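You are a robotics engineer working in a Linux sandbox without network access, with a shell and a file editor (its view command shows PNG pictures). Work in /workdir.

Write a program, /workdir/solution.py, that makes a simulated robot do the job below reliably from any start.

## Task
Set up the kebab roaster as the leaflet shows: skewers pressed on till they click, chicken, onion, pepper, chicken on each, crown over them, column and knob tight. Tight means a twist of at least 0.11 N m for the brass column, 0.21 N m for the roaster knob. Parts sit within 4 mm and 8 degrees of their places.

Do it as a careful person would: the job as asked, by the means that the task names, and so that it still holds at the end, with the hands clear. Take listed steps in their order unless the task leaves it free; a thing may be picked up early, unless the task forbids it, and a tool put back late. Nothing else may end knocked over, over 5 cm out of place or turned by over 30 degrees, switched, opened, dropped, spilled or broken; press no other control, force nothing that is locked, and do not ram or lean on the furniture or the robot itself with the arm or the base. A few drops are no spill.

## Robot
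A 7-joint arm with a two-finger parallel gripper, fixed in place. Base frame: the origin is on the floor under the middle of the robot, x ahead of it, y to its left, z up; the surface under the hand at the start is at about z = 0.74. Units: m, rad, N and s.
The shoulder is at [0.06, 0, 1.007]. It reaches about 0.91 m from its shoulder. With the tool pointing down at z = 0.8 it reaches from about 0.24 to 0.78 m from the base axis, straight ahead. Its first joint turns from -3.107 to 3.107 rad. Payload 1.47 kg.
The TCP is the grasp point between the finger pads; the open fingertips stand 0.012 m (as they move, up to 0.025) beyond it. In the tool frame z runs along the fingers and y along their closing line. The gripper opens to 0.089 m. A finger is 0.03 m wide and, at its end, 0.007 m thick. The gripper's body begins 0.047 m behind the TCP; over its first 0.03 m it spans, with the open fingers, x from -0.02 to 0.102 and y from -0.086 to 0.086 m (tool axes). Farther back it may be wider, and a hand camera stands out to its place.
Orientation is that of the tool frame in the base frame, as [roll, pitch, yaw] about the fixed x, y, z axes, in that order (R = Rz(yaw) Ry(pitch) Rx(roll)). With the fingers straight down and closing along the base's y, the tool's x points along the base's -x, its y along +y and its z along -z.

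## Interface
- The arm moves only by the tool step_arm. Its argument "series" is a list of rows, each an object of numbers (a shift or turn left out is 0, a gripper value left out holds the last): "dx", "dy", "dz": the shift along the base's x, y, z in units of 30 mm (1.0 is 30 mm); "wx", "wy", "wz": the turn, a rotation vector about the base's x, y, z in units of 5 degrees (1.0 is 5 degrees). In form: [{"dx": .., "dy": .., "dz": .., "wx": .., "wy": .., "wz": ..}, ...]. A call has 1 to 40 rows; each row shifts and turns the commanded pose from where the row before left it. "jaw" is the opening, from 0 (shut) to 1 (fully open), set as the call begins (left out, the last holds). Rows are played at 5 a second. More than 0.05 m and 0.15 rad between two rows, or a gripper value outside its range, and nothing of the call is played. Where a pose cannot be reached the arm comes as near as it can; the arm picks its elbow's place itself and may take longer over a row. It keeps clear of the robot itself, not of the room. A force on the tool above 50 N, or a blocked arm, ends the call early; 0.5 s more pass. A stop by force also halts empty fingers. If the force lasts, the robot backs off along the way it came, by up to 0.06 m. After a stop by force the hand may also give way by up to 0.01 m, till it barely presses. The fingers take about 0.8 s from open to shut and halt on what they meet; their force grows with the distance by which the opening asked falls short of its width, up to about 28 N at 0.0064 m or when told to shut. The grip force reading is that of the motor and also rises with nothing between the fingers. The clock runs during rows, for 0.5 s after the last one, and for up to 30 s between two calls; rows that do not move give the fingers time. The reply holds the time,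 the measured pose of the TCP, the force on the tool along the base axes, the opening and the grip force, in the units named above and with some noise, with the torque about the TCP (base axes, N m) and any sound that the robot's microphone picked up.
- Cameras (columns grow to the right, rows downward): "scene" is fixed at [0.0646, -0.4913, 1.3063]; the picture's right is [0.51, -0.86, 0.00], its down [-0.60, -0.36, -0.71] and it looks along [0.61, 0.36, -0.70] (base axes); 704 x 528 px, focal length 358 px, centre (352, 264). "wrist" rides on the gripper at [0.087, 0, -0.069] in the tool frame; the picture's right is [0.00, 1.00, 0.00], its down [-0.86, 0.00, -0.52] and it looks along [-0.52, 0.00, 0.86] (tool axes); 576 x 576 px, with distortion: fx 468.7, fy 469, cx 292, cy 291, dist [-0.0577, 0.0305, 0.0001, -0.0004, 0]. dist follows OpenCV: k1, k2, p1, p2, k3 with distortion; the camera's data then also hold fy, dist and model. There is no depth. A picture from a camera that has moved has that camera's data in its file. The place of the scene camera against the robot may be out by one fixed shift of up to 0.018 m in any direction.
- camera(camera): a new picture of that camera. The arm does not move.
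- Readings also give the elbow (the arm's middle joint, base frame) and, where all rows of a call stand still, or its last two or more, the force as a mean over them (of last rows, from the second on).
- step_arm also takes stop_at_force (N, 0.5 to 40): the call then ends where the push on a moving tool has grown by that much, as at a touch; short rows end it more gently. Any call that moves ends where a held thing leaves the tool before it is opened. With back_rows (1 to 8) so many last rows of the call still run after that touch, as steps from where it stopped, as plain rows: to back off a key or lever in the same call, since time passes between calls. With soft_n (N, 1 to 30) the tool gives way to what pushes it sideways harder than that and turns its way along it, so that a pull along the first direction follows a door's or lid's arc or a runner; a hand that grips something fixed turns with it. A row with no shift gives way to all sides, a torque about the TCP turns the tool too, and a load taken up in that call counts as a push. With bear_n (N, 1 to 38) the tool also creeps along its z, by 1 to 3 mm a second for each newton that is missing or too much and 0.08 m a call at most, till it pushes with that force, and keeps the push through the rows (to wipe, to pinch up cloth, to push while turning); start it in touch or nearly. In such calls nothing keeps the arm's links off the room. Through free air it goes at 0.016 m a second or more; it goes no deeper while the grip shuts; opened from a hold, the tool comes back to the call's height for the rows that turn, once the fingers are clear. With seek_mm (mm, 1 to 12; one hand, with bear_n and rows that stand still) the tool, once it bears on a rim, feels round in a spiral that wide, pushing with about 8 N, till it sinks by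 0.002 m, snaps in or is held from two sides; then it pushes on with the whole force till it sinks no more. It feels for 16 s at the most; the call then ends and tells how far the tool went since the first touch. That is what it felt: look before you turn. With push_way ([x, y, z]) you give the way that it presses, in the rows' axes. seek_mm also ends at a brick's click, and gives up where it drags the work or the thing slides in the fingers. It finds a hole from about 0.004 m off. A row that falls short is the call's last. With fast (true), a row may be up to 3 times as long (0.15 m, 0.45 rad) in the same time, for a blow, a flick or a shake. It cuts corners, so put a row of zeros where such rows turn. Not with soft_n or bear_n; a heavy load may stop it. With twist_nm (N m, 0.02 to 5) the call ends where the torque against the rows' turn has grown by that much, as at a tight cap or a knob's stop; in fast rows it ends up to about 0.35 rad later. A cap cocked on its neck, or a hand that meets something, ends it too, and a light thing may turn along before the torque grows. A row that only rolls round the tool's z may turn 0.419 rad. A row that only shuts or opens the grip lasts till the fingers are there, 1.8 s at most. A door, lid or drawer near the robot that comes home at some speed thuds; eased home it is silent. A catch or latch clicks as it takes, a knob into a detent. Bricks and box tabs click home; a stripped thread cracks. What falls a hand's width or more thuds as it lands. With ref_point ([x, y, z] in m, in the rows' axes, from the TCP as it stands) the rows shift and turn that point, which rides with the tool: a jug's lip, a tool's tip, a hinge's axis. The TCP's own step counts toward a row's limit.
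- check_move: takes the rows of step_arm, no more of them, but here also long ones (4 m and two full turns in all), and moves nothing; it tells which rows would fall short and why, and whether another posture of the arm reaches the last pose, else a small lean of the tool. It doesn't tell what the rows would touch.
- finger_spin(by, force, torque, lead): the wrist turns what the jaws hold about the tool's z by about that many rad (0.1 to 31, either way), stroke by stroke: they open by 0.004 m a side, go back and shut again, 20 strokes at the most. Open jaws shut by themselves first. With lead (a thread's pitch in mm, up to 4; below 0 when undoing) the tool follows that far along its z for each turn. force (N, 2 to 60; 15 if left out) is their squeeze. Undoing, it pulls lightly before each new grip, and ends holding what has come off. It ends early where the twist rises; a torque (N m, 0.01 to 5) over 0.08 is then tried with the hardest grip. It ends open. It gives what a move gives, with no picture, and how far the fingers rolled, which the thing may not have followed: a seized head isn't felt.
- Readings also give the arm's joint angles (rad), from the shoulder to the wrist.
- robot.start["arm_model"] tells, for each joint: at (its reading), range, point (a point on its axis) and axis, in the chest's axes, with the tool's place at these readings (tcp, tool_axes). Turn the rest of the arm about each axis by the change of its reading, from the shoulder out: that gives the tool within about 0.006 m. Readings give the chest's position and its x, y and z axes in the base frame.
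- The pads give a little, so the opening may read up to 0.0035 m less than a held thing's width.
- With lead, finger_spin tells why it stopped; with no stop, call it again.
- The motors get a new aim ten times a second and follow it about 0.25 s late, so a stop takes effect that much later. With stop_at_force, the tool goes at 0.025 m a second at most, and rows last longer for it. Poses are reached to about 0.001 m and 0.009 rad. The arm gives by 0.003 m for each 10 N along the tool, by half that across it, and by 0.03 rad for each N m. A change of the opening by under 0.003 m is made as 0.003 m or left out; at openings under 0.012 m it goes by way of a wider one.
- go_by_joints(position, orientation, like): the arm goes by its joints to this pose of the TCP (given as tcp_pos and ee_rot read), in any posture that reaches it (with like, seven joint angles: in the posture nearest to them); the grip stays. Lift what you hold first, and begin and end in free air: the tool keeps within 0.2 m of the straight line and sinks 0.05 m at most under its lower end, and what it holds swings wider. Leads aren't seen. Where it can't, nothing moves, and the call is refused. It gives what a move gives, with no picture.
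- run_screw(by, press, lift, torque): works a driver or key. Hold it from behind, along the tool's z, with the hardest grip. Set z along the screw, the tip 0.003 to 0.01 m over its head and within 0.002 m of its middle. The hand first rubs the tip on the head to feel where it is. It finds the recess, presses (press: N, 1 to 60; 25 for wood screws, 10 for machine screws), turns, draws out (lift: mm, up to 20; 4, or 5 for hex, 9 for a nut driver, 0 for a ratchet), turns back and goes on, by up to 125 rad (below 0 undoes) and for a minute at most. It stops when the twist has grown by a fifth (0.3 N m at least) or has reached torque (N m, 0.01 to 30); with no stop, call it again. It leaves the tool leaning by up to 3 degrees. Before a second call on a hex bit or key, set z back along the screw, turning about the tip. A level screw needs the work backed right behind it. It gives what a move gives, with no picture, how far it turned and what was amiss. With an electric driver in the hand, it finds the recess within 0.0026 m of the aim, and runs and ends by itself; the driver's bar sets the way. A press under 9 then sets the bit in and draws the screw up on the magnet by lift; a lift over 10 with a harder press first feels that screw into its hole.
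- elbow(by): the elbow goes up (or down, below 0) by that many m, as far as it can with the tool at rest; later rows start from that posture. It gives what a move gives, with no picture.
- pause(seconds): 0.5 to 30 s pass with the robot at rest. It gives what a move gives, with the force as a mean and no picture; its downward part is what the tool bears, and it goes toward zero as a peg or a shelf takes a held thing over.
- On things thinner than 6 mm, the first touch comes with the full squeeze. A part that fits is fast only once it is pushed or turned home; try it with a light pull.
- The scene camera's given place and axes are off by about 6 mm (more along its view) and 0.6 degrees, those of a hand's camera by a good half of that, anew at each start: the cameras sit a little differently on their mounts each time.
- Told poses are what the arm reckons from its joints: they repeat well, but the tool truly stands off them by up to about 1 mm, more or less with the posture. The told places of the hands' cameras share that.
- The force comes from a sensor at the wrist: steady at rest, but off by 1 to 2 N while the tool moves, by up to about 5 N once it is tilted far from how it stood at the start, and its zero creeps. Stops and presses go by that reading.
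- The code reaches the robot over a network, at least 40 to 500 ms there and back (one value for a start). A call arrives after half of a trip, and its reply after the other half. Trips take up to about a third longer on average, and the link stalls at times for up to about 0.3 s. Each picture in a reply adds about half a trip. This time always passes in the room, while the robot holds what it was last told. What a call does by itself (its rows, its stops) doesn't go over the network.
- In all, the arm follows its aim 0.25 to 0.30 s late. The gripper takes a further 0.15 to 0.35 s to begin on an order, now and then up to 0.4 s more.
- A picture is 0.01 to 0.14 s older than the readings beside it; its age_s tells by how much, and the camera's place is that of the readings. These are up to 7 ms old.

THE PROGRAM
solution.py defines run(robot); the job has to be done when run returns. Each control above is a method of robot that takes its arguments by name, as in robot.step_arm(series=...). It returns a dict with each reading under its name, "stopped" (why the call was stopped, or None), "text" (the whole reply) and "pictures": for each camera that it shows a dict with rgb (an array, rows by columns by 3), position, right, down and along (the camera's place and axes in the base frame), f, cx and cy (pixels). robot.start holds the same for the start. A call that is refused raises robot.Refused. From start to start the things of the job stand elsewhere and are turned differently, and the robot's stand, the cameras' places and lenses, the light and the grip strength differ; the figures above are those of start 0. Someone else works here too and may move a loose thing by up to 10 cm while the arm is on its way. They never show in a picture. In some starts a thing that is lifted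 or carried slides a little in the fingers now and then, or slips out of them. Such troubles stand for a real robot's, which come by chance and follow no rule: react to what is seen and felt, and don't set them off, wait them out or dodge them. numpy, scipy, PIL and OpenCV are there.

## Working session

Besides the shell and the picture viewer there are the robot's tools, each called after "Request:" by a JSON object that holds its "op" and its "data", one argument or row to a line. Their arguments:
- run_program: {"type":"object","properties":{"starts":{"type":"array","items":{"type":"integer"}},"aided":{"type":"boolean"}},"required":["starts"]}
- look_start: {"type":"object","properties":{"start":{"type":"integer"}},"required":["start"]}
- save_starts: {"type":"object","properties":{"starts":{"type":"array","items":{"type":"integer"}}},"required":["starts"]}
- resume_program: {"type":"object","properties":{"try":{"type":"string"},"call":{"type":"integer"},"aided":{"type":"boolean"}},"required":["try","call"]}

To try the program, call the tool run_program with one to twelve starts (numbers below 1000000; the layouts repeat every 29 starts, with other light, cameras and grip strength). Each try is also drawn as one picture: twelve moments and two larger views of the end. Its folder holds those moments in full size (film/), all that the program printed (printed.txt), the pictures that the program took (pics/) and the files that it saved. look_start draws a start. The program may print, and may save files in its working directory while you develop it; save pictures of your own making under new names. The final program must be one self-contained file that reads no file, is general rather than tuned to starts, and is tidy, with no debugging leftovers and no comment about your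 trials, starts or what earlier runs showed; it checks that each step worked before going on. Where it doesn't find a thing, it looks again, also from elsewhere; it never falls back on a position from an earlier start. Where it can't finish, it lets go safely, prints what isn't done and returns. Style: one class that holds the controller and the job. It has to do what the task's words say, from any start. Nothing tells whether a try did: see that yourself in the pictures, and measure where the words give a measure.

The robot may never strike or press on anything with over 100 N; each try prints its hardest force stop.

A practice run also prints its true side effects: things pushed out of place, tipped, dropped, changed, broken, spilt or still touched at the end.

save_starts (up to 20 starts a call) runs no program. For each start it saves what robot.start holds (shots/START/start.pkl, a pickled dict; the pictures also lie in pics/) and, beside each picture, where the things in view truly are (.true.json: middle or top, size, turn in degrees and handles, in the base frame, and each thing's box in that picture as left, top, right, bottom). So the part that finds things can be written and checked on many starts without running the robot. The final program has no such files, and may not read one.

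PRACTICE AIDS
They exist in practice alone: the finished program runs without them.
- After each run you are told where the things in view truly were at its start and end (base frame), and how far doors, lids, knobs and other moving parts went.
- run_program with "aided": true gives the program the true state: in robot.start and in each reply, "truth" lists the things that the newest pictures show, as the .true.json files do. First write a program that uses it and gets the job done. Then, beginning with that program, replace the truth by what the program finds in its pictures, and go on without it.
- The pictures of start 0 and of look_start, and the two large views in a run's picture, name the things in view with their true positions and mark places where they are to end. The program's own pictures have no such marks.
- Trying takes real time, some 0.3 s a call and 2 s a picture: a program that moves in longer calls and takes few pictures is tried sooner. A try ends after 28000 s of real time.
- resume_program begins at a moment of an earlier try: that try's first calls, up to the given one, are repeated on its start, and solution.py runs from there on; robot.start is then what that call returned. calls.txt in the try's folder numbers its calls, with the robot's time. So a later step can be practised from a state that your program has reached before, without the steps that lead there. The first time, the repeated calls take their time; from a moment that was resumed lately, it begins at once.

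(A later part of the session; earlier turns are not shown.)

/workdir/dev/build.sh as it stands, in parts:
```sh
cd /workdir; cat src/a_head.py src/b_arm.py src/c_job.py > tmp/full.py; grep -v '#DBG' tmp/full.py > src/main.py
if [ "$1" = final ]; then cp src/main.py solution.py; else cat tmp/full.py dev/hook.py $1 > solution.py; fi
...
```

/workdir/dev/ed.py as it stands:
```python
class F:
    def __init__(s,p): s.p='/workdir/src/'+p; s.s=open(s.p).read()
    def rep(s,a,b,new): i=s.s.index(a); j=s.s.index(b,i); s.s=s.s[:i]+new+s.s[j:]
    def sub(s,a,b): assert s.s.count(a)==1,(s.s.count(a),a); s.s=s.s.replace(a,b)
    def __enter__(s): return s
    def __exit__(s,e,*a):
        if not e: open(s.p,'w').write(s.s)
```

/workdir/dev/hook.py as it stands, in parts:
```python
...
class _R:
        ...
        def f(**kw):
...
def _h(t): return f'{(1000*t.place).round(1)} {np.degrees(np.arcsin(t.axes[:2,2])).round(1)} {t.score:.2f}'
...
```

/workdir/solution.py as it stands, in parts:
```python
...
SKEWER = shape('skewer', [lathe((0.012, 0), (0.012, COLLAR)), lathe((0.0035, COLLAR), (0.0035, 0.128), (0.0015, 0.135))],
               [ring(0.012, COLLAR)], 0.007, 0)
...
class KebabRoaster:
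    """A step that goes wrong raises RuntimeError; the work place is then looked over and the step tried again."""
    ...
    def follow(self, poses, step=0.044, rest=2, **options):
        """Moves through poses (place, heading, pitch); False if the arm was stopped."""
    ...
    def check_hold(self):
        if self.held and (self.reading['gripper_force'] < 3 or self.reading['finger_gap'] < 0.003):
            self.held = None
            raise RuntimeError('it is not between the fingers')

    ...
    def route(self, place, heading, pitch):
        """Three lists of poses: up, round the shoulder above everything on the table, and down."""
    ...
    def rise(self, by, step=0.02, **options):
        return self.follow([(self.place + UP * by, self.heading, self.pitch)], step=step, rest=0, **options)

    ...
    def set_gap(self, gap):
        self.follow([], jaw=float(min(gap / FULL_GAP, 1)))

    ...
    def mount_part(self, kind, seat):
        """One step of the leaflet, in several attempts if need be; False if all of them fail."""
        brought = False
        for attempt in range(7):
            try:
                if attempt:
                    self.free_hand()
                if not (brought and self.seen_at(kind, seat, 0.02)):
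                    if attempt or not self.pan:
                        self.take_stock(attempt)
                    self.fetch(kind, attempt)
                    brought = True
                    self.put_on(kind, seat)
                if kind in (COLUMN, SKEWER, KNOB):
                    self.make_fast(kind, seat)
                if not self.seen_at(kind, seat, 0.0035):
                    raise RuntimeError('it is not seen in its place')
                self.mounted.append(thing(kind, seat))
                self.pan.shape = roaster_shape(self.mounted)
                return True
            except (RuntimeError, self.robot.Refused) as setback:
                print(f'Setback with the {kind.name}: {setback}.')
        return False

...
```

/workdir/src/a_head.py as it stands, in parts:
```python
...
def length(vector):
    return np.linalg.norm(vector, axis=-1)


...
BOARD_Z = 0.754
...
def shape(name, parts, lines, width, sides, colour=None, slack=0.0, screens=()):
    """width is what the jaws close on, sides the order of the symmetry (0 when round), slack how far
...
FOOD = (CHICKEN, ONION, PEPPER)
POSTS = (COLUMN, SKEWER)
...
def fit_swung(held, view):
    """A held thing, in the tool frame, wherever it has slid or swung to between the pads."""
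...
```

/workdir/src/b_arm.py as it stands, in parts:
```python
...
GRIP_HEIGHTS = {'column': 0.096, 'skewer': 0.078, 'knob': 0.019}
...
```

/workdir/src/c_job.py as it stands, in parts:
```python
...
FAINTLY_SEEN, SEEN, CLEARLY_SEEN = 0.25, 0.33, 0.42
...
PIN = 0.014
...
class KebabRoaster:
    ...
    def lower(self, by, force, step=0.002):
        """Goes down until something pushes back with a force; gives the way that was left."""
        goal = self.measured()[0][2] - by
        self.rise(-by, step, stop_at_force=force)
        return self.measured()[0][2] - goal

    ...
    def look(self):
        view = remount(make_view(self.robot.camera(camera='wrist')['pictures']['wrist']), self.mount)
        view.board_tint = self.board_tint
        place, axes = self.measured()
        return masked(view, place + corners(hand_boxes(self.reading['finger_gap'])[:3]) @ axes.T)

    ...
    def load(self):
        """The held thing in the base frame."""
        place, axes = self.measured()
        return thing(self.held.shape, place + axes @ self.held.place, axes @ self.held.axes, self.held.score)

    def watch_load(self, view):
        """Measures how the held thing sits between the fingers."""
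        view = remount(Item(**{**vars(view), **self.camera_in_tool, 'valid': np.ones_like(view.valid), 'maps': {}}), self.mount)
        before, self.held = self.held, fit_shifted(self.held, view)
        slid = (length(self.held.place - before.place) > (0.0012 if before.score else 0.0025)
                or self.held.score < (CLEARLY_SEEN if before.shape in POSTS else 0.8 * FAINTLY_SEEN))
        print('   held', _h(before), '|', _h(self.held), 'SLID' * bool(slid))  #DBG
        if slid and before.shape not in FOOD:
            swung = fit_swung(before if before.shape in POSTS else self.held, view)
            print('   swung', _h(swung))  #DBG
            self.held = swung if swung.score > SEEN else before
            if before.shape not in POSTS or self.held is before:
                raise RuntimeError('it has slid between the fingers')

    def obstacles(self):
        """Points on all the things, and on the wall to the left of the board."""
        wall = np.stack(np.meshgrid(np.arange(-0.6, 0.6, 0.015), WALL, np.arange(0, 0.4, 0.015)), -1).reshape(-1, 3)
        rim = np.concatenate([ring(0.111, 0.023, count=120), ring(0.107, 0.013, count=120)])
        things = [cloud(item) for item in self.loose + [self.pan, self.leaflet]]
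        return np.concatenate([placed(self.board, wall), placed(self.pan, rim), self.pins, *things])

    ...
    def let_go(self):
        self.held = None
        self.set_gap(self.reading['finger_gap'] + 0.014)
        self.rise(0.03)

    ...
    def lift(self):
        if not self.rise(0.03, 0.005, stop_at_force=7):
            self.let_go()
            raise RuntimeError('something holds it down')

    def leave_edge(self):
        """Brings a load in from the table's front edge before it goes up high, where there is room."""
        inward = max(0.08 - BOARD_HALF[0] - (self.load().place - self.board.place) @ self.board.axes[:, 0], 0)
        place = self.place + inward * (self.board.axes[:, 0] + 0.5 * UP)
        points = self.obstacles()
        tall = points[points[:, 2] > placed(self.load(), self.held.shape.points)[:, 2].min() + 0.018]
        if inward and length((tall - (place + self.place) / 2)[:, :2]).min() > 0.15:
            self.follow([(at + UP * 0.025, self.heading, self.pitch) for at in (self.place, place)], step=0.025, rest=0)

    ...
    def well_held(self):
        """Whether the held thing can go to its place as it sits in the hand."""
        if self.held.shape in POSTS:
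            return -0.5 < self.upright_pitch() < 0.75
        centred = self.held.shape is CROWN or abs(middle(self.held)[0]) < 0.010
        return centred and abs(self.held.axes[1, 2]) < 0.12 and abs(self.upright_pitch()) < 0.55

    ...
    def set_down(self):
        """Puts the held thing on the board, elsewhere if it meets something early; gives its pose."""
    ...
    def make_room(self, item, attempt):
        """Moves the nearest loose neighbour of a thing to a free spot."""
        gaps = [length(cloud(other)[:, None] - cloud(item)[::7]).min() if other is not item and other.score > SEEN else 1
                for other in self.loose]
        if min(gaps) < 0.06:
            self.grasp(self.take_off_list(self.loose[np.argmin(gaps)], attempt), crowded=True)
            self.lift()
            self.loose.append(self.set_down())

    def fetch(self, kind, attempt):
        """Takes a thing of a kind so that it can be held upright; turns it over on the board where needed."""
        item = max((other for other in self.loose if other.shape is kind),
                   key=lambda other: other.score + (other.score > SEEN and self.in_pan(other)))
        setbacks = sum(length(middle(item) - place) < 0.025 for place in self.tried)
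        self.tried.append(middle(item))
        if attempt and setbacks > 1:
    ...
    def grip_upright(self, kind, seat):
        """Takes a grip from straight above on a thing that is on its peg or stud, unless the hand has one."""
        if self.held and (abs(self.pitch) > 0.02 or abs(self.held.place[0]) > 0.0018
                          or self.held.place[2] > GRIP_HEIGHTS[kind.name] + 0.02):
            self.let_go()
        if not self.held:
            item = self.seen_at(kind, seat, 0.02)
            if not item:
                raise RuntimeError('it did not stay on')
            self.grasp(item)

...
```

```bash
cd /workdir/dev && cat > e.py <<'EOF'
from ed import F
with F('c_job.py') as f:
    f.rep('''        slid = (length(self.held.place - before.place)''', '''    def obstacles(self):''', '''        print('   held', _h(before), '|', _h(self.held))  #DBG
        if before.shape in FOOD:
            return
        post = before.shape in POSTS
        swung = fit_swung(before if post else self.held, view)
        least = max(swung.score - 0.1, FAINTLY_SEEN) if post else 0.8 * FAINTLY_SEEN
        if self.held.score < least or length(self.held.place - before.place) > (0.0012 if before.score else 0.0025):
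            print('   SLID swung', _h(swung))  #DBG
            self.held = swung if swung.score > SEEN else before
            if not post or self.held is before:
                raise RuntimeError('it has slid between the fingers')

    def sagged(self):
        """Whether the held thing is a post that has slid well down between the fingers."""
        return self.held.shape in POSTS and self.held.place[2] > GRIP_HEIGHTS[self.held.shape.name] + 0.023

''')
    f.sub('''        if self.held and (abs(self.pitch) > 0.02 or abs(self.held.place[0]) > 0.0018
                          or self.held.place[2] > GRIP_HEIGHTS[kind.name] + 0.02):
''','''        if self.held and (abs(self.pitch) > 0.02 or abs(self.held.place[0]) > 0.0018 or self.sagged()):
''')
    f.sub('''                self.lift()
                self.leave_edge()
                if self.well_held():
                    return self.watch_load(self.look())
                item = self.set_down()
''','''                self.lift()
                if self.well_held():
                    self.watch_load(self.look())
                    if not (self.sagged() and self.put_back()):
                        return self.leave_edge()
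                else:
                    self.leave_edge()
                    item = self.set_down()
''')
    f.sub('''    def leave_edge(self):''','''    def put_back(self):
        """Lowers a post that has just been lifted and lets go of it; False if it does not come to stand."""
        self.lower(0.03, 4)
        if self.load().place[2] > BOARD_Z + PIN / 3:
            self.lift()
            return False
        self.let_go()
        return True

    def leave_edge(self):''')
EOF
python3 e.py && cd .. && sh dev/build.sh; cat dev/nospin.py dev/build.sh; grep -n "gf" runs/015_start158/printed.txt | sed -n 18,26p | cut -c1-150; grep -E "^#5[4-8] " runs/015_start154/printed.txt | cut -c1-260
```

```text
_s0 = KebabRoaster.screw_tight
def _sk(self, torque):
    if torque == COLUMN_TORQUE: return _s0(self, torque)
    self.let_go(); self.seen_at(KNOB, recipe()[-1][1], 0.02); raise KeyError('knob left unscrewed to save time')
KebabRoaster.screw_tight = _sk
cd /workdir; cat src/a_head.py src/b_arm.py src/c_job.py > tmp/full.py; grep -v '#DBG' tmp/full.py > src/main.py
if [ "$1" = final ]; then cp src/main.py solution.py; else cat tmp/full.py dev/hook.py $1 > solution.py; fi
python3 -c "import ast;ast.parse(open('solution.py').read())"
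44:#31 settle<grasp<fetch  series=3 t88.9|[0.7273,0.2752,0.8618]|F[0.3,-0.2,0.2]|mF[0.31,-0.28,0.14]|T[0.03,0.06,0.0]|gap0.0344|gf0.0|q[0.578,1.04,-0.
45:#32 settle<grasp<fetch  series=3 t90.1|[0.7271,0.2751,0.8618]|F[0.2,-0.2,0.1]|mF[0.28,-0.18,0.07]|T[0.03,0.06,0.0]|gap0.0344|gf0.0|q[0.578,1.031,-0
46:#33 settle<grasp<fetch  series=3 t91.4|[0.7281,0.2748,0.8617]|F[0.3,0.0,0.0]|mF[0.34,-0.12,0.07]|T[-0.01,0.06,0.0]|gap0.0344|gf0.0|q[0.574,1.038,-0
47:#34 settle<grasp<fetch  series=3 t92.6|[0.7282,0.2749,0.8616]|F[0.0,-0.1,0.0]|mF[0.08,-0.06,0.02]|T[0.0,0.0,0.0]|gap0.0344|gf0.1|q[0.565,1.061,-0.3
48:#35 set_gap<close_on<grasp  series=1 jaw=0.0 t94.0|[0.7282,0.2749,0.8617]|F[0.2,0.2,0.1]|mF[0.14,0.0,0.05]|T[-0.02,0.02,0.0]|gap0.018|gf27.8|q[0.56
49:#36 rise<lift<fetch  series=6 stop_at_force=7 t95.9|[0.728,0.2756,0.8912]|F[0.4,-0.4,-2.8]|T[0.05,0.06,0.0]|gap0.018|gf27.3|q[0.548,1.059,-0.375,0.
53:#38 travel<line_up<slide_on  series=15 t97.7|[0.6943,0.2614,1.0167]|F[0.3,-0.3,0.1]|T[0.03,0.05,0.0]|gap0.0|gf20.7|q[0.555,0.866,-0.382,0.674,0.232
55:#39 travel<look_from<seen_at  series=12 jaw=1.0 t100.8|[0.552,0.4035,1.0152]|F[0.4,-0.4,-0.1]|mF[0.3,-0.29,-0.11]|T[0.04,0.07,0.01]|gap0.0887|gf0.0
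59:#41 travel<look_from<seen_at  series=11 jaw=1.0 t104.0|[0.5989,0.3371,1.0075]|F[0.3,-0.3,-0.1]|mF[0.26,-0.13,0.01]|T[0.03,0.07,0.0]|gap0.0887|gf0.0
#54 rise<lower<grasp  series=7 stop_at_force=8 t220.5|[0.4725,0.2729,0.8437]|F[0.7,-0.5,-0.7]|T[0.07,0.09,-0.02]|gap0.0232|gf0.1|q[0.4,0.251,0.192,2.11,-0.068,0.789,1.101]
#55 set_gap<close_on<grasp  series=1 jaw=0.0 t221.9|[0.4721,0.2728,0.8437]|F[0.6,-0.1,-0.5]|mF[0.56,-0.2,-0.4]|T[0.08,0.05,-0.01]|gap0.0067|gf27.6|q[0.4,0.25,0.192,2.112,-0.068,0.787,1.101]
#56 rise<lift<fetch  series=6 stop_at_force=7 t223.7|[0.4723,0.2728,0.8742]|F[0.7,-0.2,-1.9]|T[0.02,0.08,-0.02]|gap0.0067|gf28.2|q[0.396,0.197,0.195,2.082,-0.051,0.869,1.089]
#57 look<fetch<mount_part camera camera=wrist taken
#58 travel<line_up<slide_on  series=19 t226.1|[0.4604,0.3548,1.0101]|F[0.3,-0.2,-0.4]|T[0.03,0.05,0.0]|gap0.0|gf22.0|q[0.466,0.206,0.29,1.672,-0.061,1.274,0.806]|heard: thud|stopped in row 8: the held thing left the tool; the commanded pose is now the measured
```

```bash
cd /workdir && cat > dev/sc_posts.py <<'EOF'
_P = {'column': .6, 'skewer': .45, 'crown': .8, 'knob': .8}
_r0 = recipe
def recipe(): return [s for s in _r0() if s[0] not in FOOD]
_t0 = KebabRoaster.travel; _done = set(); _sag = set(); _rng = []
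def _rand(self):
    if not _rng: _rng.append(np.random.default_rng(int(abs(self.mount[0]) * 1e9)))
    return _rng[0]
def _travel(self, place, heading, pitch, gap=None):
    n = len(self.mounted)
    if _s._getframe(1).f_code.co_name == 'line_up' and n not in _done:
        _done.add(n)
        if _rand(self).random() < _P.get(self.held.shape.name, 0):
            R = sum(self.route(place, heading, pitch), [])
            way = np.cumsum(length(np.diff([self.place] + [r[0] for r in R], axis=0)))
            i = max(int(np.searchsorted(way, min(_rand(self).uniform(.03, .25), .9 * way[-1]))) - 1, 0)
            print('DROP', self.held.shape.name, i, len(R))
            self.follow(R[:i]); self.follow(R[i:i + 2], jaw=1.0)
    return _t0(self, place, heading, pitch, gap)
_travel.__code__ = _travel.__code__.replace(co_name='w')
KebabRoaster.travel = _travel
_li = KebabRoaster.lift
def _lift(self):
    n = len(self.mounted)
    if self.held.shape in POSTS and n not in _sag:
        _sag.add(n)
        if _rand(self).random() < .35:
            by = _rand(self).uniform(.006, .03 if self.held.shape is SKEWER else .022); print('SAG', round(by, 3))
            h, self.held = self.held, None
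            self.set_gap(self.reading['finger_gap'] + .006); self.rise(by); self.set_gap(0); self.held = h
            return self.rise(.031 - by, .005)
    return _li(self)
_lift.__code__ = _lift.__code__.replace(co_name='w')
KebabRoaster.lift = _lift
EOF
sh dev/build.sh "dev/sc_posts.py dev/nospin.py"
```

```text
(no output)
```

Request:
{"op": "run_program", "data": {
  "starts": [232,235,237,240,242,245,247,249,252,255,257,260]
}}

```text
start 232: the program ran to its end; ended at 1291 s after 383 calls; force stops 0; side effects: none; picture: runs/021_start232/film.png
truly, at the start (base frame, m): roaster pan middle [0.47, -0.08, 0.766], turned -89.0 degrees; chicken chunk middle [0.407, 0.196, 0.765], turned 10.0 degrees; onion round middle [0.646, 0.134, 0.756], turned -99.0 degrees; green pepper chunk middle [0.58, 0.127, 0.759], turned -89.0 degrees; chicken chunk middle [0.629, -0.05, 0.765], turned -20.0 degrees; chicken chunk middle [0.306, 0.143, 0.765], turned 177.0 degrees; onion round middle [0.522, 0.143, 0.76], turned 108.0 degrees; green pepper chunk middle [0.578, 0.205, 0.759], turned -89.0 degrees; chicken chunk middle [0.457, 0.13, 0.765], turned -115.0 degrees; chicken chunk middle [0.314, 0.053, 0.765], turned 76.0 degrees; onion round middle [0.487, 0.265, 0.76], turned 7.0 degrees; green pepper chunk middle [0.577, 0.283, 0.759], turned -89.0 degrees; chicken chunk middle [0.408, 0.356, 0.759], turned 19.0 degrees; three-armed crown middle [0.366, -0.433, 0.759], turned -169.0 degrees; upright skewer middle [0.349, -0.288, 0.821], turned -89.0 degrees; upright skewer middle [0.424, -0.287, 0.821], turned -89.0 degrees
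truly, at the end (base frame, m): roaster pan middle [0.469, -0.08, 0.766], turned -88.0 degrees; chicken chunk middle [0.407, 0.196, 0.765], turned 10.0 degrees; onion round middle [0.646, 0.134, 0.756], turned -99.0 degrees; green pepper chunk middle [0.58, 0.127, 0.759], turned -89.0 degrees; chicken chunk middle [0.629, -0.05, 0.765], turned -20.0 degrees; chicken chunk middle [0.306, 0.143, 0.765], turned 177.0 degrees; onion round middle [0.522, 0.143, 0.76], turned 108.0 degrees; green pepper chunk middle [0.578, 0.205, 0.759], turned -89.0 degrees; chicken chunk middle [0.457, 0.13, 0.765], turned -115.0 degrees; chicken chunk middle [0.314, 0.053, 0.765], turned 76.0 degrees; onion round middle [0.487, 0.265, 0.76], turned 7.0 degrees; green pepper chunk middle [0.577, 0.283, 0.759], turned -89.0 degrees; chicken chunk middle [0.408, 0.356, 0.759], turned 19.0 degrees; three-armed crown middle [0.366, -0.433, 0.759], turned -169.0 degrees; upright skewer middle [0.534, -0.079, 0.827], turned 3.0 degrees; upright skewer middle [0.437, -0.294, 0.826], turned -73.0 degrees
                                                                                                   ..........                                                                                                                                                                                                                                                                                                  ..........                                                                                                                                                                                                                                                                                                  ..........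                                                                                                                                                                                                                                                                                                  ..........                                                                                                                                                                                                                                                                                                  ..........                                                                                                                                                                                                                                                                                                  ..........                                                                                                                                                                                                                                                                                                  ..........                                                                                                                                                                                                                                                                                                  ..........

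start 235: the program ran to its end; ended at 1563 s after 596 calls; force stops 0; side effects: none; picture: runs/021_start235/film.png
truly, at the start (base frame, m): roaster pan middle [0.415, 0.376, 0.766], turned -45.0 degrees; chicken chunk middle [0.163, 0.368, 0.765], turned -76.0 degrees; onion round middle [0.297, 0.751, 0.755], turned 118.0 degrees; green pepper chunk middle [0.351, 0.602, 0.759], turned -45.0 degrees; chicken chunk middle [0.109, 0.479, 0.765], turned 138.0 degrees; chicken chunk middle [0.266, 0.293, 0.765], turned 149.0 degrees; onion round middle [0.432, 0.581, 0.76], turned 31.0 degrees; green pepper chunk middle [0.296, 0.657, 0.759], turned -45.0 degrees; chicken chunk middle [0.183, 0.544, 0.765], turned -45.0 degrees; chicken chunk middle [0.103, 0.663, 0.759], turned 0.0 degrees; onion round middle [0.306, 0.552, 0.76], turned 130.0 degrees; green pepper chunk middle [0.241, 0.712, 0.759], turned -45.0 degrees; chicken chunk middle [0.225, 0.637, 0.765], turned -73.0 degrees; three-armed crown middle [0.662, 0.159, 0.759], turned -127.0 degrees; upright skewer middle [0.471, 0.142, 0.821], turned -45.0 degrees; upright skewer middle [0.524, 0.195, 0.821], turned -45.0 degrees
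truly, at the end (base frame, m): roaster pan middle [0.414, 0.376, 0.766], turned -45.0 degrees; chicken chunk middle [0.163, 0.368, 0.765], turned -76.0 degrees; onion round middle [0.297, 0.751, 0.755], turned 118.0 degrees; green pepper chunk middle [0.351, 0.602, 0.759], turned -45.0 degrees; chicken chunk middle [0.109, 0.479, 0.765], turned 138.0 degrees; chicken chunk middle [0.266, 0.293, 0.765], turned 149.0 degrees; onion round middle [0.432, 0.581, 0.76], turned 31.0 degrees; green pepper chunk middle [0.296, 0.657, 0.759], turned -45.0 degrees; chicken chunk middle [0.183, 0.544, 0.765], turned -45.0 degrees; chicken chunk middle [0.103, 0.663, 0.759], turned 0.0 degrees; onion round middle [0.308, 0.552, 0.76], turned 130.0 degrees; green pepper chunk middle [0.241, 0.712, 0.759], turned -45.0 degrees; chicken chunk middle [0.225, 0.637, 0.765], turned -73.0 degrees; three-armed crown middle [0.418, 0.361, 0.881], turned -165.0 degrees; upright skewer middle [0.351, 0.393, 0.827], turned 40.0 degrees; upright skewer middle [0.46, 0.422, 0.827], turned 7.0 degrees
                                                                                                   ..........                                                                                                                                                                                                                                                                                                  ..........                                                                                                                                                                                                                                                                                                  ..........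                                                                                                                                                                                                                                                                                                  ..........                                                                                                                                                                                                                                                                                                  ..........                                                                                                                                                                                                                                                                                                  ..........                                                                                                                                                                                                                                                                                                  ..........                                                                                                                                                                                                                                                                                                  ..........

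start 237: the program ran to its end; ended at 1181 s after 410 calls; force stops 0; side effects: none; picture: runs/021_start237/film.png
truly, at the start (base frame, m): roaster pan middle [0.462, -0.036, 0.766], turned -89.0 degrees; chicken chunk middle [0.269, 0.379, 0.761], turned 82.0 degrees; onion round middle [0.304, -0.088, 0.76], turned -30.0 degrees; green pepper chunk middle [0.574, 0.17, 0.759], turned -89.0 degrees; chicken chunk middle [0.307, -0.022, 0.765], turned -176.0 degrees; chicken chunk middle [0.509, 0.248, 0.765], turned -89.0 degrees; onion round middle [0.64, 0.085, 0.756], turned -84.0 degrees; green pepper chunk middle [0.573, 0.248, 0.759], turned -89.0 degrees; chicken chunk middle [0.641, 0.355, 0.759], turned 108.0 degrees; chicken chunk middle [0.27, 0.125, 0.765], turned -35.0 degrees; onion round middle [0.471, 0.382, 0.756], turned -110.0 degrees; green pepper chunk middle [0.572, 0.326, 0.759], turned -89.0 degrees; chicken chunk middle [0.423, 0.23, 0.765], turned -16.0 degrees; three-armed crown middle [0.429, -0.452, 0.759], turned 164.0 degrees; upright skewer middle [0.339, -0.243, 0.821], turned -89.0 degrees; upright skewer middle [0.414, -0.242, 0.821], turned -89.0 degrees
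truly, at the end (base frame, m): roaster pan middle [0.46, -0.035, 0.766], turned -89.0 degrees; chicken chunk middle [0.269, 0.379, 0.761], turned 82.0 degrees; onion round middle [0.304, -0.088, 0.76], turned -30.0 degrees; green pepper chunk middle [0.574, 0.17, 0.759], turned -89.0 degrees; chicken chunk middle [0.307, -0.022, 0.765], turned -176.0 degrees; chicken chunk middle [0.509, 0.248, 0.765], turned -89.0 degrees; onion round middle [0.64, 0.085, 0.756], turned -84.0 degrees; green pepper chunk middle [0.573, 0.248, 0.759], turned -89.0 degrees; chicken chunk middle [0.641, 0.355, 0.759], turned 108.0 degrees; chicken chunk middle [0.27, 0.125, 0.765], turned -35.0 degrees; onion round middle [0.471, 0.382, 0.756], turned -110.0 degrees; green pepper chunk middle [0.572, 0.326, 0.759], turned -89.0 degrees; chicken chunk middle [0.423, 0.23, 0.765], turned -16.0 degrees; three-armed crown middle [0.477, -0.035, 0.881], turned -89.0 degrees; upright skewer middle [0.525, -0.034, 0.827], turned -104.0 degrees; upright skewer middle [0.428, -0.092, 0.827], turned -159.0 degrees
                                                                                                   ..........                                                                                                                                                                                                                                                                                                  ..........                                                                                                                                                                                                                                                                                                  ..........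                                                                                                                                                                                                                                                                                                  ..........                                                                                                                                                                                                                                                                                                  ..........                                                                                                                                                                                                                                                                                                  ..........                                                                                                                                                                                                                                                                                                  ..........                                                                                                                                                                                                                                                                                                  ..........

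start 240: the program ran to its end; ended at 993 s after 375 calls; force stops 0; side effects: none; picture: runs/021_start240/film.png
truly, at the start (base frame, m): roaster pan middle [0.404, 0.46, 0.766], turned 39.0 degrees; chicken chunk middle [0.089, 0.46, 0.765], turned -49.0 degrees; onion round middle [0.201, 0.656, 0.76], turned -169.0 degrees; green pepper chunk middle [0.286, 0.675, 0.759], turned -45.0 degrees; chicken chunk middle [0.173, 0.562, 0.765], turned -45.0 degrees; chicken chunk middle [-0.017, 0.648, 0.765], turned -146.0 degrees; onion round middle [0.142, 0.401, 0.76], turned -68.0 degrees; green pepper chunk middle [0.231, 0.73, 0.759], turned -45.0 degrees; chicken chunk middle [0.12, 0.627, 0.765], turned 170.0 degrees; chicken chunk middle [-0.032, 0.566, 0.765], turned 95.0 degrees; onion round middle [0.035, 0.505, 0.76], turned -51.0 degrees; green pepper chunk middle [0.176, 0.786, 0.759], turned -45.0 degrees; chicken chunk middle [0.025, 0.603, 0.765], turned 152.0 degrees; three-armed crown middle [0.66, 0.142, 0.754], turned -157.0 degrees; upright skewer middle [0.407, 0.216, 0.821], turned -45.0 degrees; upright skewer middle [0.46, 0.269, 0.821], turned -45.0 degrees
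truly, at the end (base frame, m): roaster pan middle [0.404, 0.46, 0.766], turned 39.0 degrees; chicken chunk middle [0.089, 0.46, 0.765], turned -49.0 degrees; onion round middle [0.201, 0.656, 0.76], turned -169.0 degrees; green pepper chunk middle [0.286, 0.675, 0.759], turned -45.0 degrees; chicken chunk middle [0.173, 0.562, 0.765], turned -45.0 degrees; chicken chunk middle [-0.017, 0.648, 0.765], turned -146.0 degrees; onion round middle [0.142, 0.401, 0.76], turned -68.0 degrees; green pepper chunk middle [0.231, 0.73, 0.759], turned -45.0 degrees; chicken chunk middle [0.12, 0.627, 0.765], turned 170.0 degrees; chicken chunk middle [-0.032, 0.566, 0.765], turned 95.0 degrees; onion round middle [0.035, 0.505, 0.76], turned -51.0 degrees; green pepper chunk middle [0.176, 0.786, 0.759], turned -45.0 degrees; chicken chunk middle [0.025, 0.603, 0.765], turned 152.0 degrees; three-armed crown middle [0.397, 0.446, 0.881], turned 159.0 degrees; upright skewer middle [0.363, 0.511, 0.827], turned 114.0 degrees; upright skewer middle [0.381, 0.4, 0.827], turned 145.0 degrees
                                                                                                   ..........                                                                                                                                                                                                                                                                                                  ..........                                                                                                                                                                                                                                                                                                  ..........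                                                                                                                                                                                                                                                                                                  ..........                                                                                                                                                                                                                                                                                                  ..........                                                                                                                                                                                                                                                                                                  ..........                                                                                                                                                                                                                                                                                                  ..........                                                                                                                                                                                                                                                                                                  ..........

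start 242: the program ran to its end; ended at 716 s after 302 calls; force stops 0; side effects: none; picture: runs/021_start242/film.png
truly, at the start (base frame, m): roaster pan middle [0.47, 0.236, 0.766], turned -119.0 degrees; chicken chunk middle [0.196, 0.259, 0.761], turned 15.0 degrees; onion round middle [0.21, 0.347, 0.76], turned 139.0 degrees; green pepper chunk middle [0.403, 0.497, 0.759], turned -45.0 degrees; chicken chunk middle [0.29, 0.384, 0.765], turned -45.0 degrees; chicken chunk middle [0.207, 0.427, 0.765], turned -131.0 degrees; onion round middle [0.271, 0.668, 0.756], turned -132.0 degrees; green pepper chunk middle [0.349, 0.552, 0.759], turned -45.0 degrees; chicken chunk middle [0.127, 0.327, 0.76], turned 73.0 degrees; chicken chunk middle [0.079, 0.454, 0.765], turned -27.0 degrees; onion round middle [0.258, 0.559, 0.76], turned 59.0 degrees; green pepper chunk middle [0.294, 0.608, 0.759], turned -45.0 degrees; chicken chunk middle [0.202, 0.523, 0.765], turned -53.0 degrees; three-armed crown middle [0.667, -0.082, 0.759], turned 157.0 degrees; upright skewer middle [0.521, 0.037, 0.821], turned -45.0 degrees; upright skewer middle [0.574, 0.089, 0.821], turned -45.0 degrees
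truly, at the end (base frame, m): roaster pan middle [0.468, 0.237, 0.766], turned -119.0 degrees; chicken chunk middle [0.196, 0.259, 0.761], turned 15.0 degrees; onion round middle [0.21, 0.347, 0.76], turned 139.0 degrees; green pepper chunk middle [0.403, 0.497, 0.759], turned -45.0 degrees; chicken chunk middle [0.29, 0.384, 0.765], turned -45.0 degrees; chicken chunk middle [0.207, 0.427, 0.765], turned -131.0 degrees; onion round middle [0.271, 0.668, 0.756], turned -132.0 degrees; green pepper chunk middle [0.349, 0.552, 0.759], turned -45.0 degrees; chicken chunk middle [0.127, 0.327, 0.76], turned 73.0 degrees; chicken chunk middle [0.079, 0.454, 0.765], turned -27.0 degrees; onion round middle [0.258, 0.559, 0.76], turned 59.0 degrees; green pepper chunk middle [0.294, 0.608, 0.759], turned -45.0 degrees; chicken chunk middle [0.202, 0.523, 0.765], turned -53.0 degrees; three-armed crown middle [0.482, 0.229, 0.881], turned -118.0 degrees; upright skewer middle [0.413, 0.203, 0.827], turned -87.0 degrees; upright skewer middle [0.467, 0.302, 0.827], turned -20.0 degrees
                                                                                                   ..........                                                                                                                                                                                                                                                                                                  ..........                                                                                                                                                                                                                                                                                                  ..........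                                                                                                                                                                                                                                                                                                  ..........                                                                                                                                                                                                                                                                                                  ..........                                                                                                                                                                                                                                                                                                  ..........                                                                                                                                                                                                                                                                                                  ..........                                                                                                                                                                                                                                                                                                  ..........

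start 245: the program ran to its end; ended at 828 s after 307 calls; force stops 0; side effects: none; picture: runs/021_start245/film.png
truly, at the start (base frame, m): roaster pan middle [0.513, 0.348, 0.766], turned -45.0 degrees; chicken chunk middle [0.284, 0.339, 0.765], turned -135.0 degrees; onion round middle [0.678, 0.404, 0.76], turned -59.0 degrees; green pepper chunk middle [0.448, 0.574, 0.759], turned -45.0 degrees; chicken chunk middle [0.266, 0.481, 0.765], turned 137.0 degrees; chicken chunk middle [0.227, 0.376, 0.765], turned 128.0 degrees; onion round middle [0.332, 0.56, 0.76], turned 20.0 degrees; green pepper chunk middle [0.393, 0.628, 0.759], turned -45.0 degrees; chicken chunk middle [0.241, 0.56, 0.765], turned -30.0 degrees; chicken chunk middle [0.128, 0.56, 0.759], turned 26.0 degrees; onion round middle [0.281, 0.626, 0.76], turned -45.0 degrees; green pepper chunk middle [0.337, 0.683, 0.759], turned -45.0 degrees; chicken chunk middle [0.136, 0.46, 0.765], turned -149.0 degrees; three-armed crown middle [0.775, 0.102, 0.759], turned 51.0 degrees; upright skewer middle [0.571, 0.115, 0.821], turned -45.0 degrees; upright skewer middle [0.624, 0.168, 0.821], turned -45.0 degrees
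truly, at the end (base frame, m): roaster pan middle [0.512, 0.347, 0.766], turned -45.0 degrees; chicken chunk middle [0.284, 0.339, 0.765], turned -135.0 degrees; onion round middle [0.678, 0.404, 0.76], turned -59.0 degrees; green pepper chunk middle [0.448, 0.574, 0.759], turned -45.0 degrees; chicken chunk middle [0.266, 0.481, 0.765], turned 137.0 degrees; chicken chunk middle [0.227, 0.376, 0.765], turned 128.0 degrees; onion round middle [0.332, 0.56, 0.76], turned 20.0 degrees; green pepper chunk middle [0.393, 0.628, 0.759], turned -45.0 degrees; chicken chunk middle [0.241, 0.56, 0.765], turned -30.0 degrees; chicken chunk middle [0.128, 0.56, 0.759], turned 26.0 degrees; onion round middle [0.281, 0.626, 0.76], turned -45.0 degrees; green pepper chunk middle [0.337, 0.683, 0.759], turned -45.0 degrees; chicken chunk middle [0.136, 0.46, 0.765], turned -149.0 degrees; three-armed crown middle [0.495, 0.351, 0.881], turned 75.0 degrees; upright skewer middle [0.558, 0.393, 0.827], turned 46.0 degrees; upright skewer middle [0.449, 0.364, 0.827], turned 47.0 degrees
                                                                                                   ..........                                                                                                                                                                                                                                                                                                  ..........                                                                                                                                                                                                                                                                                                  ..........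                                                                                                                                                                                                                                                                                                  ..........                                                                                                                                                                                                                                                                                                  ..........                                                                                                                                                                                                                                                                                                  ..........                                                                                                                                                                                                                                                                                                  ..........                                                                                                                                                                                                                                                                                                  ..........

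start 247: the program ran to its end; ended at 1143 s after 412 calls; force stops 0; side effects: none; picture: runs/021_start247/film.png
truly, at the start (base frame, m): roaster pan middle [0.428, 0.332, 0.766], turned 134.0 degrees; chicken chunk middle [0.038, 0.405, 0.759], turned -54.0 degrees; onion round middle [0.16, 0.588, 0.76], turned -135.0 degrees; green pepper chunk middle [0.357, 0.534, 0.759], turned -45.0 degrees; chicken chunk middle [0.168, 0.366, 0.765], turned 25.0 degrees; chicken chunk middle [0.272, 0.219, 0.765], turned 85.0 degrees; onion round middle [0.441, 0.546, 0.755], turned 42.0 degrees; green pepper chunk middle [0.302, 0.589, 0.759], turned -45.0 degrees; chicken chunk middle [0.195, 0.276, 0.765], turned 154.0 degrees; chicken chunk middle [-0.015, 0.471, 0.759], turned 134.0 degrees; onion round middle [0.1, 0.558, 0.76], turned -166.0 degrees; green pepper chunk middle [0.247, 0.644, 0.759], turned -45.0 degrees; chicken chunk middle [0.278, 0.708, 0.759], turned 35.0 degrees; three-armed crown middle [0.603, -0.036, 0.759], turned 47.0 degrees; upright skewer middle [0.477, 0.074, 0.821], turned -45.0 degrees; upright skewer middle [0.53, 0.127, 0.821], turned -45.0 degrees
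truly, at the end (base frame, m): roaster pan middle [0.428, 0.332, 0.766], turned 134.0 degrees; chicken chunk middle [0.038, 0.405, 0.759], turned -54.0 degrees; onion round middle [0.16, 0.588, 0.76], turned -135.0 degrees; green pepper chunk middle [0.357, 0.534, 0.759], turned -45.0 degrees; chicken chunk middle [0.168, 0.366, 0.765], turned 25.0 degrees; chicken chunk middle [0.272, 0.219, 0.765], turned 85.0 degrees; onion round middle [0.441, 0.546, 0.755], turned 42.0 degrees; green pepper chunk middle [0.302, 0.589, 0.759], turned -45.0 degrees; chicken chunk middle [0.195, 0.276, 0.765], turned 154.0 degrees; chicken chunk middle [-0.015, 0.471, 0.759], turned 134.0 degrees; onion round middle [0.1, 0.558, 0.76], turned -166.0 degrees; green pepper chunk middle [0.247, 0.644, 0.759], turned -45.0 degrees; chicken chunk middle [0.278, 0.708, 0.759], turned 35.0 degrees; three-armed crown middle [0.417, 0.321, 0.881], turned 134.0 degrees; upright skewer middle [0.381, 0.287, 0.827], turned -102.0 degrees; upright skewer middle [0.412, 0.395, 0.827], turned -5.0 degrees
                                                                                                   ..........                                                                                                                                                                                                                                                                                                  ..........                                                                                                                                                                                                                                                                                                  ..........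                                                                                                                                                                                                                                                                                                  ..........                                                                                                                                                                                                                                                                                                  ..........                                                                                                                                                                                                                                                                                                  ..........                                                                                                                                                                                                                                                                                                  ..........                                                                                                                                                                                                                                                                                                  ..........

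start 249: the program ran to its end; ended at 816 s after 353 calls; force stops 0; side effects: none; picture: runs/021_start249/film.png
truly, at the start (base frame, m): roaster pan middle [0.527, 0.411, 0.766], turned -37.0 degrees; chicken chunk middle [0.252, 0.598, 0.765], turned 126.0 degrees; onion round middle [0.341, 0.571, 0.76], turned -91.0 degrees; green pepper chunk middle [0.428, 0.605, 0.759], turned -45.0 degrees; chicken chunk middle [0.378, 0.231, 0.765], turned 160.0 degrees; chicken chunk middle [0.337, 0.291, 0.765], turned -103.0 degrees; onion round middle [0.211, 0.395, 0.76], turned -18.0 degrees; green pepper chunk middle [0.373, 0.66, 0.759], turned -45.0 degrees; chicken chunk middle [0.238, 0.683, 0.765], turned 34.0 degrees; chicken chunk middle [0.115, 0.516, 0.765], turned 28.0 degrees; onion round middle [0.146, 0.624, 0.757], turned -132.0 degrees; green pepper chunk middle [0.317, 0.715, 0.759], turned -45.0 degrees; chicken chunk middle [0.272, 0.332, 0.765], turned 160.0 degrees; three-armed crown middle [0.761, 0.168, 0.759], turned 23.0 degrees; upright skewer middle [0.548, 0.145, 0.821], turned -45.0 degrees; upright skewer middle [0.601, 0.198, 0.821], turned -45.0 degrees
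truly, at the end (base frame, m): roaster pan middle [0.526, 0.411, 0.766], turned -37.0 degrees; chicken chunk middle [0.252, 0.598, 0.765], turned 126.0 degrees; onion round middle [0.341, 0.571, 0.76], turned -91.0 degrees; green pepper chunk middle [0.428, 0.605, 0.759], turned -45.0 degrees; chicken chunk middle [0.378, 0.231, 0.765], turned 160.0 degrees; chicken chunk middle [0.337, 0.291, 0.765], turned -103.0 degrees; onion round middle [0.211, 0.395, 0.76], turned -18.0 degrees; green pepper chunk middle [0.373, 0.66, 0.759], turned -45.0 degrees; chicken chunk middle [0.238, 0.683, 0.765], turned 34.0 degrees; chicken chunk middle [0.115, 0.516, 0.765], turned 28.0 degrees; onion round middle [0.146, 0.624, 0.757], turned -132.0 degrees; green pepper chunk middle [0.317, 0.715, 0.759], turned -45.0 degrees; chicken chunk middle [0.272, 0.332, 0.765], turned 160.0 degrees; three-armed crown middle [0.509, 0.414, 0.881], turned 83.0 degrees; upright skewer middle [0.461, 0.419, 0.827], turned 171.0 degrees; upright skewer middle [0.565, 0.463, 0.827], turned -69.0 degrees
                                                                                                   ..........                                                                                                                                                                                                                                                                                                  ..........                                                                                                                                                                                                                                                                                                  ..........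                                                                                                                                                                                                                                                                                                  ..........                                                                                                                                                                                                                                                                                                  ..........                                                                                                                                                                                                                                                                                                  ..........                                                                                                                                                                                                                                                                                                  ..........                                                                                                                                                                                                                                                                                                  ..........

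start 252: the program ran to its end; ended at 928 s after 350 calls; force stops 0; side effects: none; picture: runs/021_start252/film.png
truly, at the start (base frame, m): roaster pan middle [0.387, 0.345, 0.766], turned -46.0 degrees; chicken chunk middle [0.35, 0.166, 0.765], turned -68.0 degrees; onion round middle [0.22, 0.255, 0.76], turned 69.0 degrees; green pepper chunk middle [0.327, 0.573, 0.759], turned -46.0 degrees; chicken chunk middle [0.465, 0.508, 0.765], turned -111.0 degrees; chicken chunk middle [0.184, 0.446, 0.765], turned -5.0 degrees; onion round middle [0.071, 0.621, 0.757], turned 152.0 degrees; green pepper chunk middle [0.272, 0.629, 0.759], turned -46.0 degrees; chicken chunk middle [0.265, 0.53, 0.765], turned -128.0 degrees; chicken chunk middle [0.186, 0.627, 0.765], turned -146.0 degrees; onion round middle [0.258, 0.729, 0.758], turned 40.0 degrees; green pepper chunk middle [0.218, 0.685, 0.759], turned -46.0 degrees; chicken chunk middle [0.036, 0.493, 0.765], turned -2.0 degrees; three-armed crown middle [0.578, -0.043, 0.759], turned -166.0 degrees; upright skewer middle [0.439, 0.111, 0.821], turned -46.0 degrees; upright skewer middle [0.493, 0.163, 0.821], turned -46.0 degrees
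truly, at the end (base frame, m): roaster pan middle [0.386, 0.344, 0.766], turned -46.0 degrees; chicken chunk middle [0.35, 0.166, 0.765], turned -68.0 degrees; onion round middle [0.22, 0.255, 0.76], turned 69.0 degrees; green pepper chunk middle [0.327, 0.573, 0.759], turned -46.0 degrees; chicken chunk middle [0.465, 0.508, 0.765], turned -111.0 degrees; chicken chunk middle [0.184, 0.446, 0.765], turned -5.0 degrees; onion round middle [0.071, 0.621, 0.757], turned 152.0 degrees; green pepper chunk middle [0.272, 0.629, 0.759], turned -46.0 degrees; chicken chunk middle [0.265, 0.53, 0.765], turned -128.0 degrees; chicken chunk middle [0.186, 0.627, 0.765], turned -146.0 degrees; onion round middle [0.258, 0.729, 0.758], turned 40.0 degrees; green pepper chunk middle [0.218, 0.685, 0.759], turned -46.0 degrees; chicken chunk middle [0.036, 0.493, 0.765], turned -2.0 degrees; three-armed crown middle [0.39, 0.327, 0.881], turned -166.0 degrees; upright skewer middle [0.324, 0.362, 0.827], turned 144.0 degrees; upright skewer middle [0.433, 0.389, 0.827], turned -90.0 degrees
                                                                                                   ..........                                                                                                                                                                                                                                                                                                  ..........                                                                                                                                                                                                                                                                                                  ..........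                                                                                                                                                                                                                                                                                                  ..........                                                                                                                                                                                                                                                                                                  ..........                                                                                                                                                                                                                                                                                                  ..........                                                                                                                                                                                                                                                                                                  ..........                                                                                                                                                                                                                                                                                                  ..........

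start 255: the program ran to its end; ended at 973 s after 402 calls; force stops 0; side effects: none; picture: runs/021_start255/film.png
truly, at the start (base frame, m): roaster pan middle [0.52, -0.031, 0.766], turned -89.0 degrees; chicken chunk middle [0.512, 0.393, 0.758], turned -179.0 degrees; onion round middle [0.347, -0.024, 0.76], turned -30.0 degrees; green pepper chunk middle [0.633, 0.176, 0.759], turned -89.0 degrees; chicken chunk middle [0.54, 0.156, 0.765], turned -4.0 degrees; chicken chunk middle [0.402, 0.37, 0.765], turned 90.0 degrees; onion round middle [0.334, 0.17, 0.76], turned -161.0 degrees; green pepper chunk middle [0.632, 0.254, 0.759], turned -89.0 degrees; chicken chunk middle [0.453, 0.167, 0.765], turned -92.0 degrees; chicken chunk middle [0.551, 0.249, 0.765], turned 35.0 degrees; onion round middle [0.321, 0.291, 0.758], turned -105.0 degrees; green pepper chunk middle [0.631, 0.332, 0.759], turned -89.0 degrees; chicken chunk middle [0.313, 0.368, 0.759], turned -90.0 degrees; three-armed crown middle [0.485, -0.43, 0.759], turned -54.0 degrees; upright skewer middle [0.397, -0.237, 0.821], turned -89.0 degrees; upright skewer middle [0.472, -0.236, 0.821], turned -89.0 degrees
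truly, at the end (base frame, m): roaster pan middle [0.52, -0.031, 0.766], turned -90.0 degrees; chicken chunk middle [0.512, 0.393, 0.758], turned -179.0 degrees; onion round middle [0.347, -0.024, 0.76], turned -30.0 degrees; green pepper chunk middle [0.633, 0.176, 0.759], turned -89.0 degrees; chicken chunk middle [0.54, 0.156, 0.765], turned -4.0 degrees; chicken chunk middle [0.402, 0.37, 0.765], turned 90.0 degrees; onion round middle [0.334, 0.17, 0.76], turned -161.0 degrees; green pepper chunk middle [0.632, 0.254, 0.759], turned -89.0 degrees; chicken chunk middle [0.453, 0.167, 0.765], turned -92.0 degrees; chicken chunk middle [0.551, 0.249, 0.765], turned 35.0 degrees; onion round middle [0.321, 0.291, 0.758], turned -105.0 degrees; green pepper chunk middle [0.631, 0.332, 0.759], turned -89.0 degrees; chicken chunk middle [0.313, 0.368, 0.759], turned -90.0 degrees; three-armed crown middle [0.512, -0.018, 0.881], turned 31.0 degrees; upright skewer middle [0.585, -0.031, 0.827], turned -12.0 degrees; upright skewer middle [0.487, 0.025, 0.827], turned 108.0 degrees
                                                                                                   ..........                                                                                                                                                                                                                                                                                                  ..........                                                                                                                                                                                                                                                                                                  ..........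                                                                                                                                                                                                                                                                                                  ..........                                                                                                                                                                                                                                                                                                  ..........                                                                                                                                                                                                                                                                                                  ..........                                                                                                                                                                                                                                                                                                  ..........                                                                                                                                                                                                                                                                                                  ..........

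start 257: the program ran to its end; ended at 1102 s after 402 calls; force stops 0; side effects: none; picture: runs/021_start257/film.png
truly, at the start (base frame, m): roaster pan middle [0.612, 0.056, 0.766], turned -98.0 degrees; chicken chunk middle [0.393, 0.281, 0.765], turned 92.0 degrees; onion round middle [0.693, 0.494, 0.755], turned -170.0 degrees; green pepper chunk middle [0.68, 0.275, 0.759], turned -90.0 degrees; chicken chunk middle [0.497, 0.272, 0.765], turned -99.0 degrees; chicken chunk middle [0.44, 0.353, 0.765], turned -90.0 degrees; onion round middle [0.744, 0.371, 0.756], turned 61.0 degrees; green pepper chunk middle [0.68, 0.353, 0.759], turned -90.0 degrees; chicken chunk middle [0.376, 0.453, 0.765], turned -164.0 degrees; chicken chunk middle [0.606, 0.412, 0.765], turned 12.0 degrees; onion round middle [0.376, 0.346, 0.76], turned -178.0 degrees; green pepper chunk middle [0.68, 0.431, 0.759], turned -90.0 degrees; chicken chunk middle [0.474, 0.448, 0.765], turned 75.0 degrees; three-armed crown middle [0.425, -0.286, 0.759], turned 146.0 degrees; upright skewer middle [0.44, -0.135, 0.821], turned -90.0 degrees; upright skewer middle [0.515, -0.135, 0.821], turned -90.0 degrees
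truly, at the end (base frame, m): roaster pan middle [0.612, 0.057, 0.766], turned -98.0 degrees; chicken chunk middle [0.393, 0.281, 0.765], turned 92.0 degrees; onion round middle [0.693, 0.494, 0.755], turned -170.0 degrees; green pepper chunk middle [0.68, 0.275, 0.759], turned -90.0 degrees; chicken chunk middle [0.497, 0.272, 0.765], turned -99.0 degrees; chicken chunk middle [0.44, 0.353, 0.765], turned -90.0 degrees; onion round middle [0.744, 0.371, 0.756], turned 61.0 degrees; green pepper chunk middle [0.68, 0.353, 0.759], turned -90.0 degrees; chicken chunk middle [0.376, 0.453, 0.765], turned -164.0 degrees; chicken chunk middle [0.606, 0.412, 0.765], turned 12.0 degrees; onion round middle [0.376, 0.346, 0.76], turned -178.0 degrees; green pepper chunk middle [0.68, 0.431, 0.759], turned -90.0 degrees; chicken chunk middle [0.474, 0.448, 0.765], turned 75.0 degrees; three-armed crown middle [0.601, 0.043, 0.881], turned 142.0 degrees; upright skewer middle [0.587, 0.117, 0.827], turned 81.0 degrees; upright skewer middle [0.676, 0.048, 0.827], turned -28.0 degrees
                                                                                                   ..........                                                                                                                                                                                                                                                                                                  ..........                                                                                                                                                                                                                                                                                                  ..........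                                                                                                                                                                                                                                                                                                  ..........                                                                                                                                                                                                                                                                                                  ..........                                                                                                                                                                                                                                                                                                  ..........                                                                                                                                                                                                                                                                                                  ..........                                                                                                                                                                                                                                                                                                  ..........

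start 260: the program ran to its end; ended at 986 s after 389 calls; force stops 0; side effects: none; picture: runs/021_start260/film.png
truly, at the start (base frame, m): roaster pan middle [0.35, 0.381, 0.766], turned -45.0 degrees; chicken chunk middle [0.125, 0.413, 0.765], turned 47.0 degrees; onion round middle [0.05, 0.686, 0.754], turned 136.0 degrees; green pepper chunk middle [0.284, 0.607, 0.759], turned -45.0 degrees; chicken chunk middle [0.287, 0.215, 0.765], turned -87.0 degrees; chicken chunk middle [0.15, 0.32, 0.765], turned 56.0 degrees; onion round middle [0.075, 0.502, 0.76], turned 172.0 degrees; green pepper chunk middle [0.228, 0.662, 0.759], turned -45.0 degrees; chicken chunk middle [-0.016, 0.612, 0.759], turned -123.0 degrees; chicken chunk middle [-0.044, 0.544, 0.765], turned -109.0 degrees; onion round middle [0.155, 0.613, 0.76], turned 136.0 degrees; green pepper chunk middle [0.173, 0.717, 0.759], turned -45.0 degrees; chicken chunk middle [0.145, 0.537, 0.765], turned 179.0 degrees; three-armed crown middle [0.621, 0.038, 0.754], turned -168.0 degrees; upright skewer middle [0.408, 0.149, 0.821], turned -45.0 degrees; upright skewer middle [0.461, 0.202, 0.821], turned -45.0 degrees
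truly, at the end (base frame, m): roaster pan middle [0.348, 0.381, 0.766], turned -45.0 degrees; chicken chunk middle [0.125, 0.413, 0.765], turned 47.0 degrees; onion round middle [0.05, 0.686, 0.754], turned 136.0 degrees; green pepper chunk middle [0.284, 0.607, 0.759], turned -45.0 degrees; chicken chunk middle [0.287, 0.215, 0.765], turned -87.0 degrees; chicken chunk middle [0.15, 0.32, 0.765], turned 56.0 degrees; onion round middle [0.075, 0.502, 0.76], turned 172.0 degrees; green pepper chunk middle [0.228, 0.662, 0.759], turned -45.0 degrees; chicken chunk middle [-0.016, 0.612, 0.759], turned -123.0 degrees; chicken chunk middle [-0.044, 0.544, 0.765], turned -109.0 degrees; onion round middle [0.155, 0.613, 0.76], turned 136.0 degrees; green pepper chunk middle [0.173, 0.717, 0.759], turned -45.0 degrees; chicken chunk middle [0.145, 0.537, 0.765], turned 179.0 degrees; three-armed crown middle [0.352, 0.366, 0.881], turned -165.0 degrees; upright skewer middle [0.394, 0.428, 0.827], turned 27.0 degrees; upright skewer middle [0.285, 0.398, 0.827], turned 145.0 degrees
                                                                                                   ..........                                                                                                                                                                                                                                                                                                  ..........                                                                                                                                                                                                                                                                                                  ..........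                                                                                                                                                                                                                                                                                                  ..........                                                                                                                                                                                                                                                                                                  ..........                                                                                                                                                                                                                                                                                                  ..........                                                                                                                                                                                                                                                                                                  ..........                                                                                                                                                                                                                                                                                                  ..........
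```

```bash
cd /workdir; sh dev/build.sh final; for d in runs/021_*; do echo "${d#runs/021_start}: $(grep -E '^(DROP|SAG|Setback|Not done|KeyError|[A-Za-z]*Error)' $d/printed.txt | sed -E 's/Setback with the //; s/it is not between the fingers/lost/; s/^DROP (\w+).*/D:\1/; s/KeyError.*/END/' | grep -v ': lost' | cut -c1-60 | tr '\n' '|')"; done
```

```text
232: D:skewer|SAG 0.023|D:skewer|skewer: it has been moved.|skewer: it has been moved.|skewer: it is not where it was seen.|skewer: it is not where it was seen.|skewer: it is not where it was seen.|skewer: it is not where it was seen.|skewer: it is not where it was seen.|skewer: it is not where it was seen.|skewer: it is not where it was seen.|skewer: it is not where it was seen.|Not done: skewer, crown, knob.|
235: D:column|D:skewer|D:skewer|knob: it has been moved.|D:knob|END|
237: D:column|SAG 0.016|D:skewer|skewer: it is not where it was seen.|skewer: the hand met something.|D:crown|D:knob|END|
240: D:column|SAG 0.026|D:skewer|D:knob|END|
242: SAG 0.02|D:crown|D:knob|END|
245: D:column|SAG 0.019|D:crown|END|
247: SAG 0.015|D:skewer|D:skewer|D:crown|knob: it has slid between the fingers.|D:knob|END|
249: SAG 0.02|D:skewer|D:crown|D:knob|knob: it has been moved.|END|
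252: SAG 0.02|D:skewer|D:skewer|D:crown|D:knob|END|
255: SAG 0.014|D:column|D:skewer|SAG 0.02|D:crown|D:knob|END|
257: SAG 0.02|D:column|column: it is not where it was seen.|column: it is not where it was seen.|D:skewer|D:skewer|D:crown|END|
260: SAG 0.015|D:column|D:skewer|SAG 0.018|D:skewer|D:crown|END|
```

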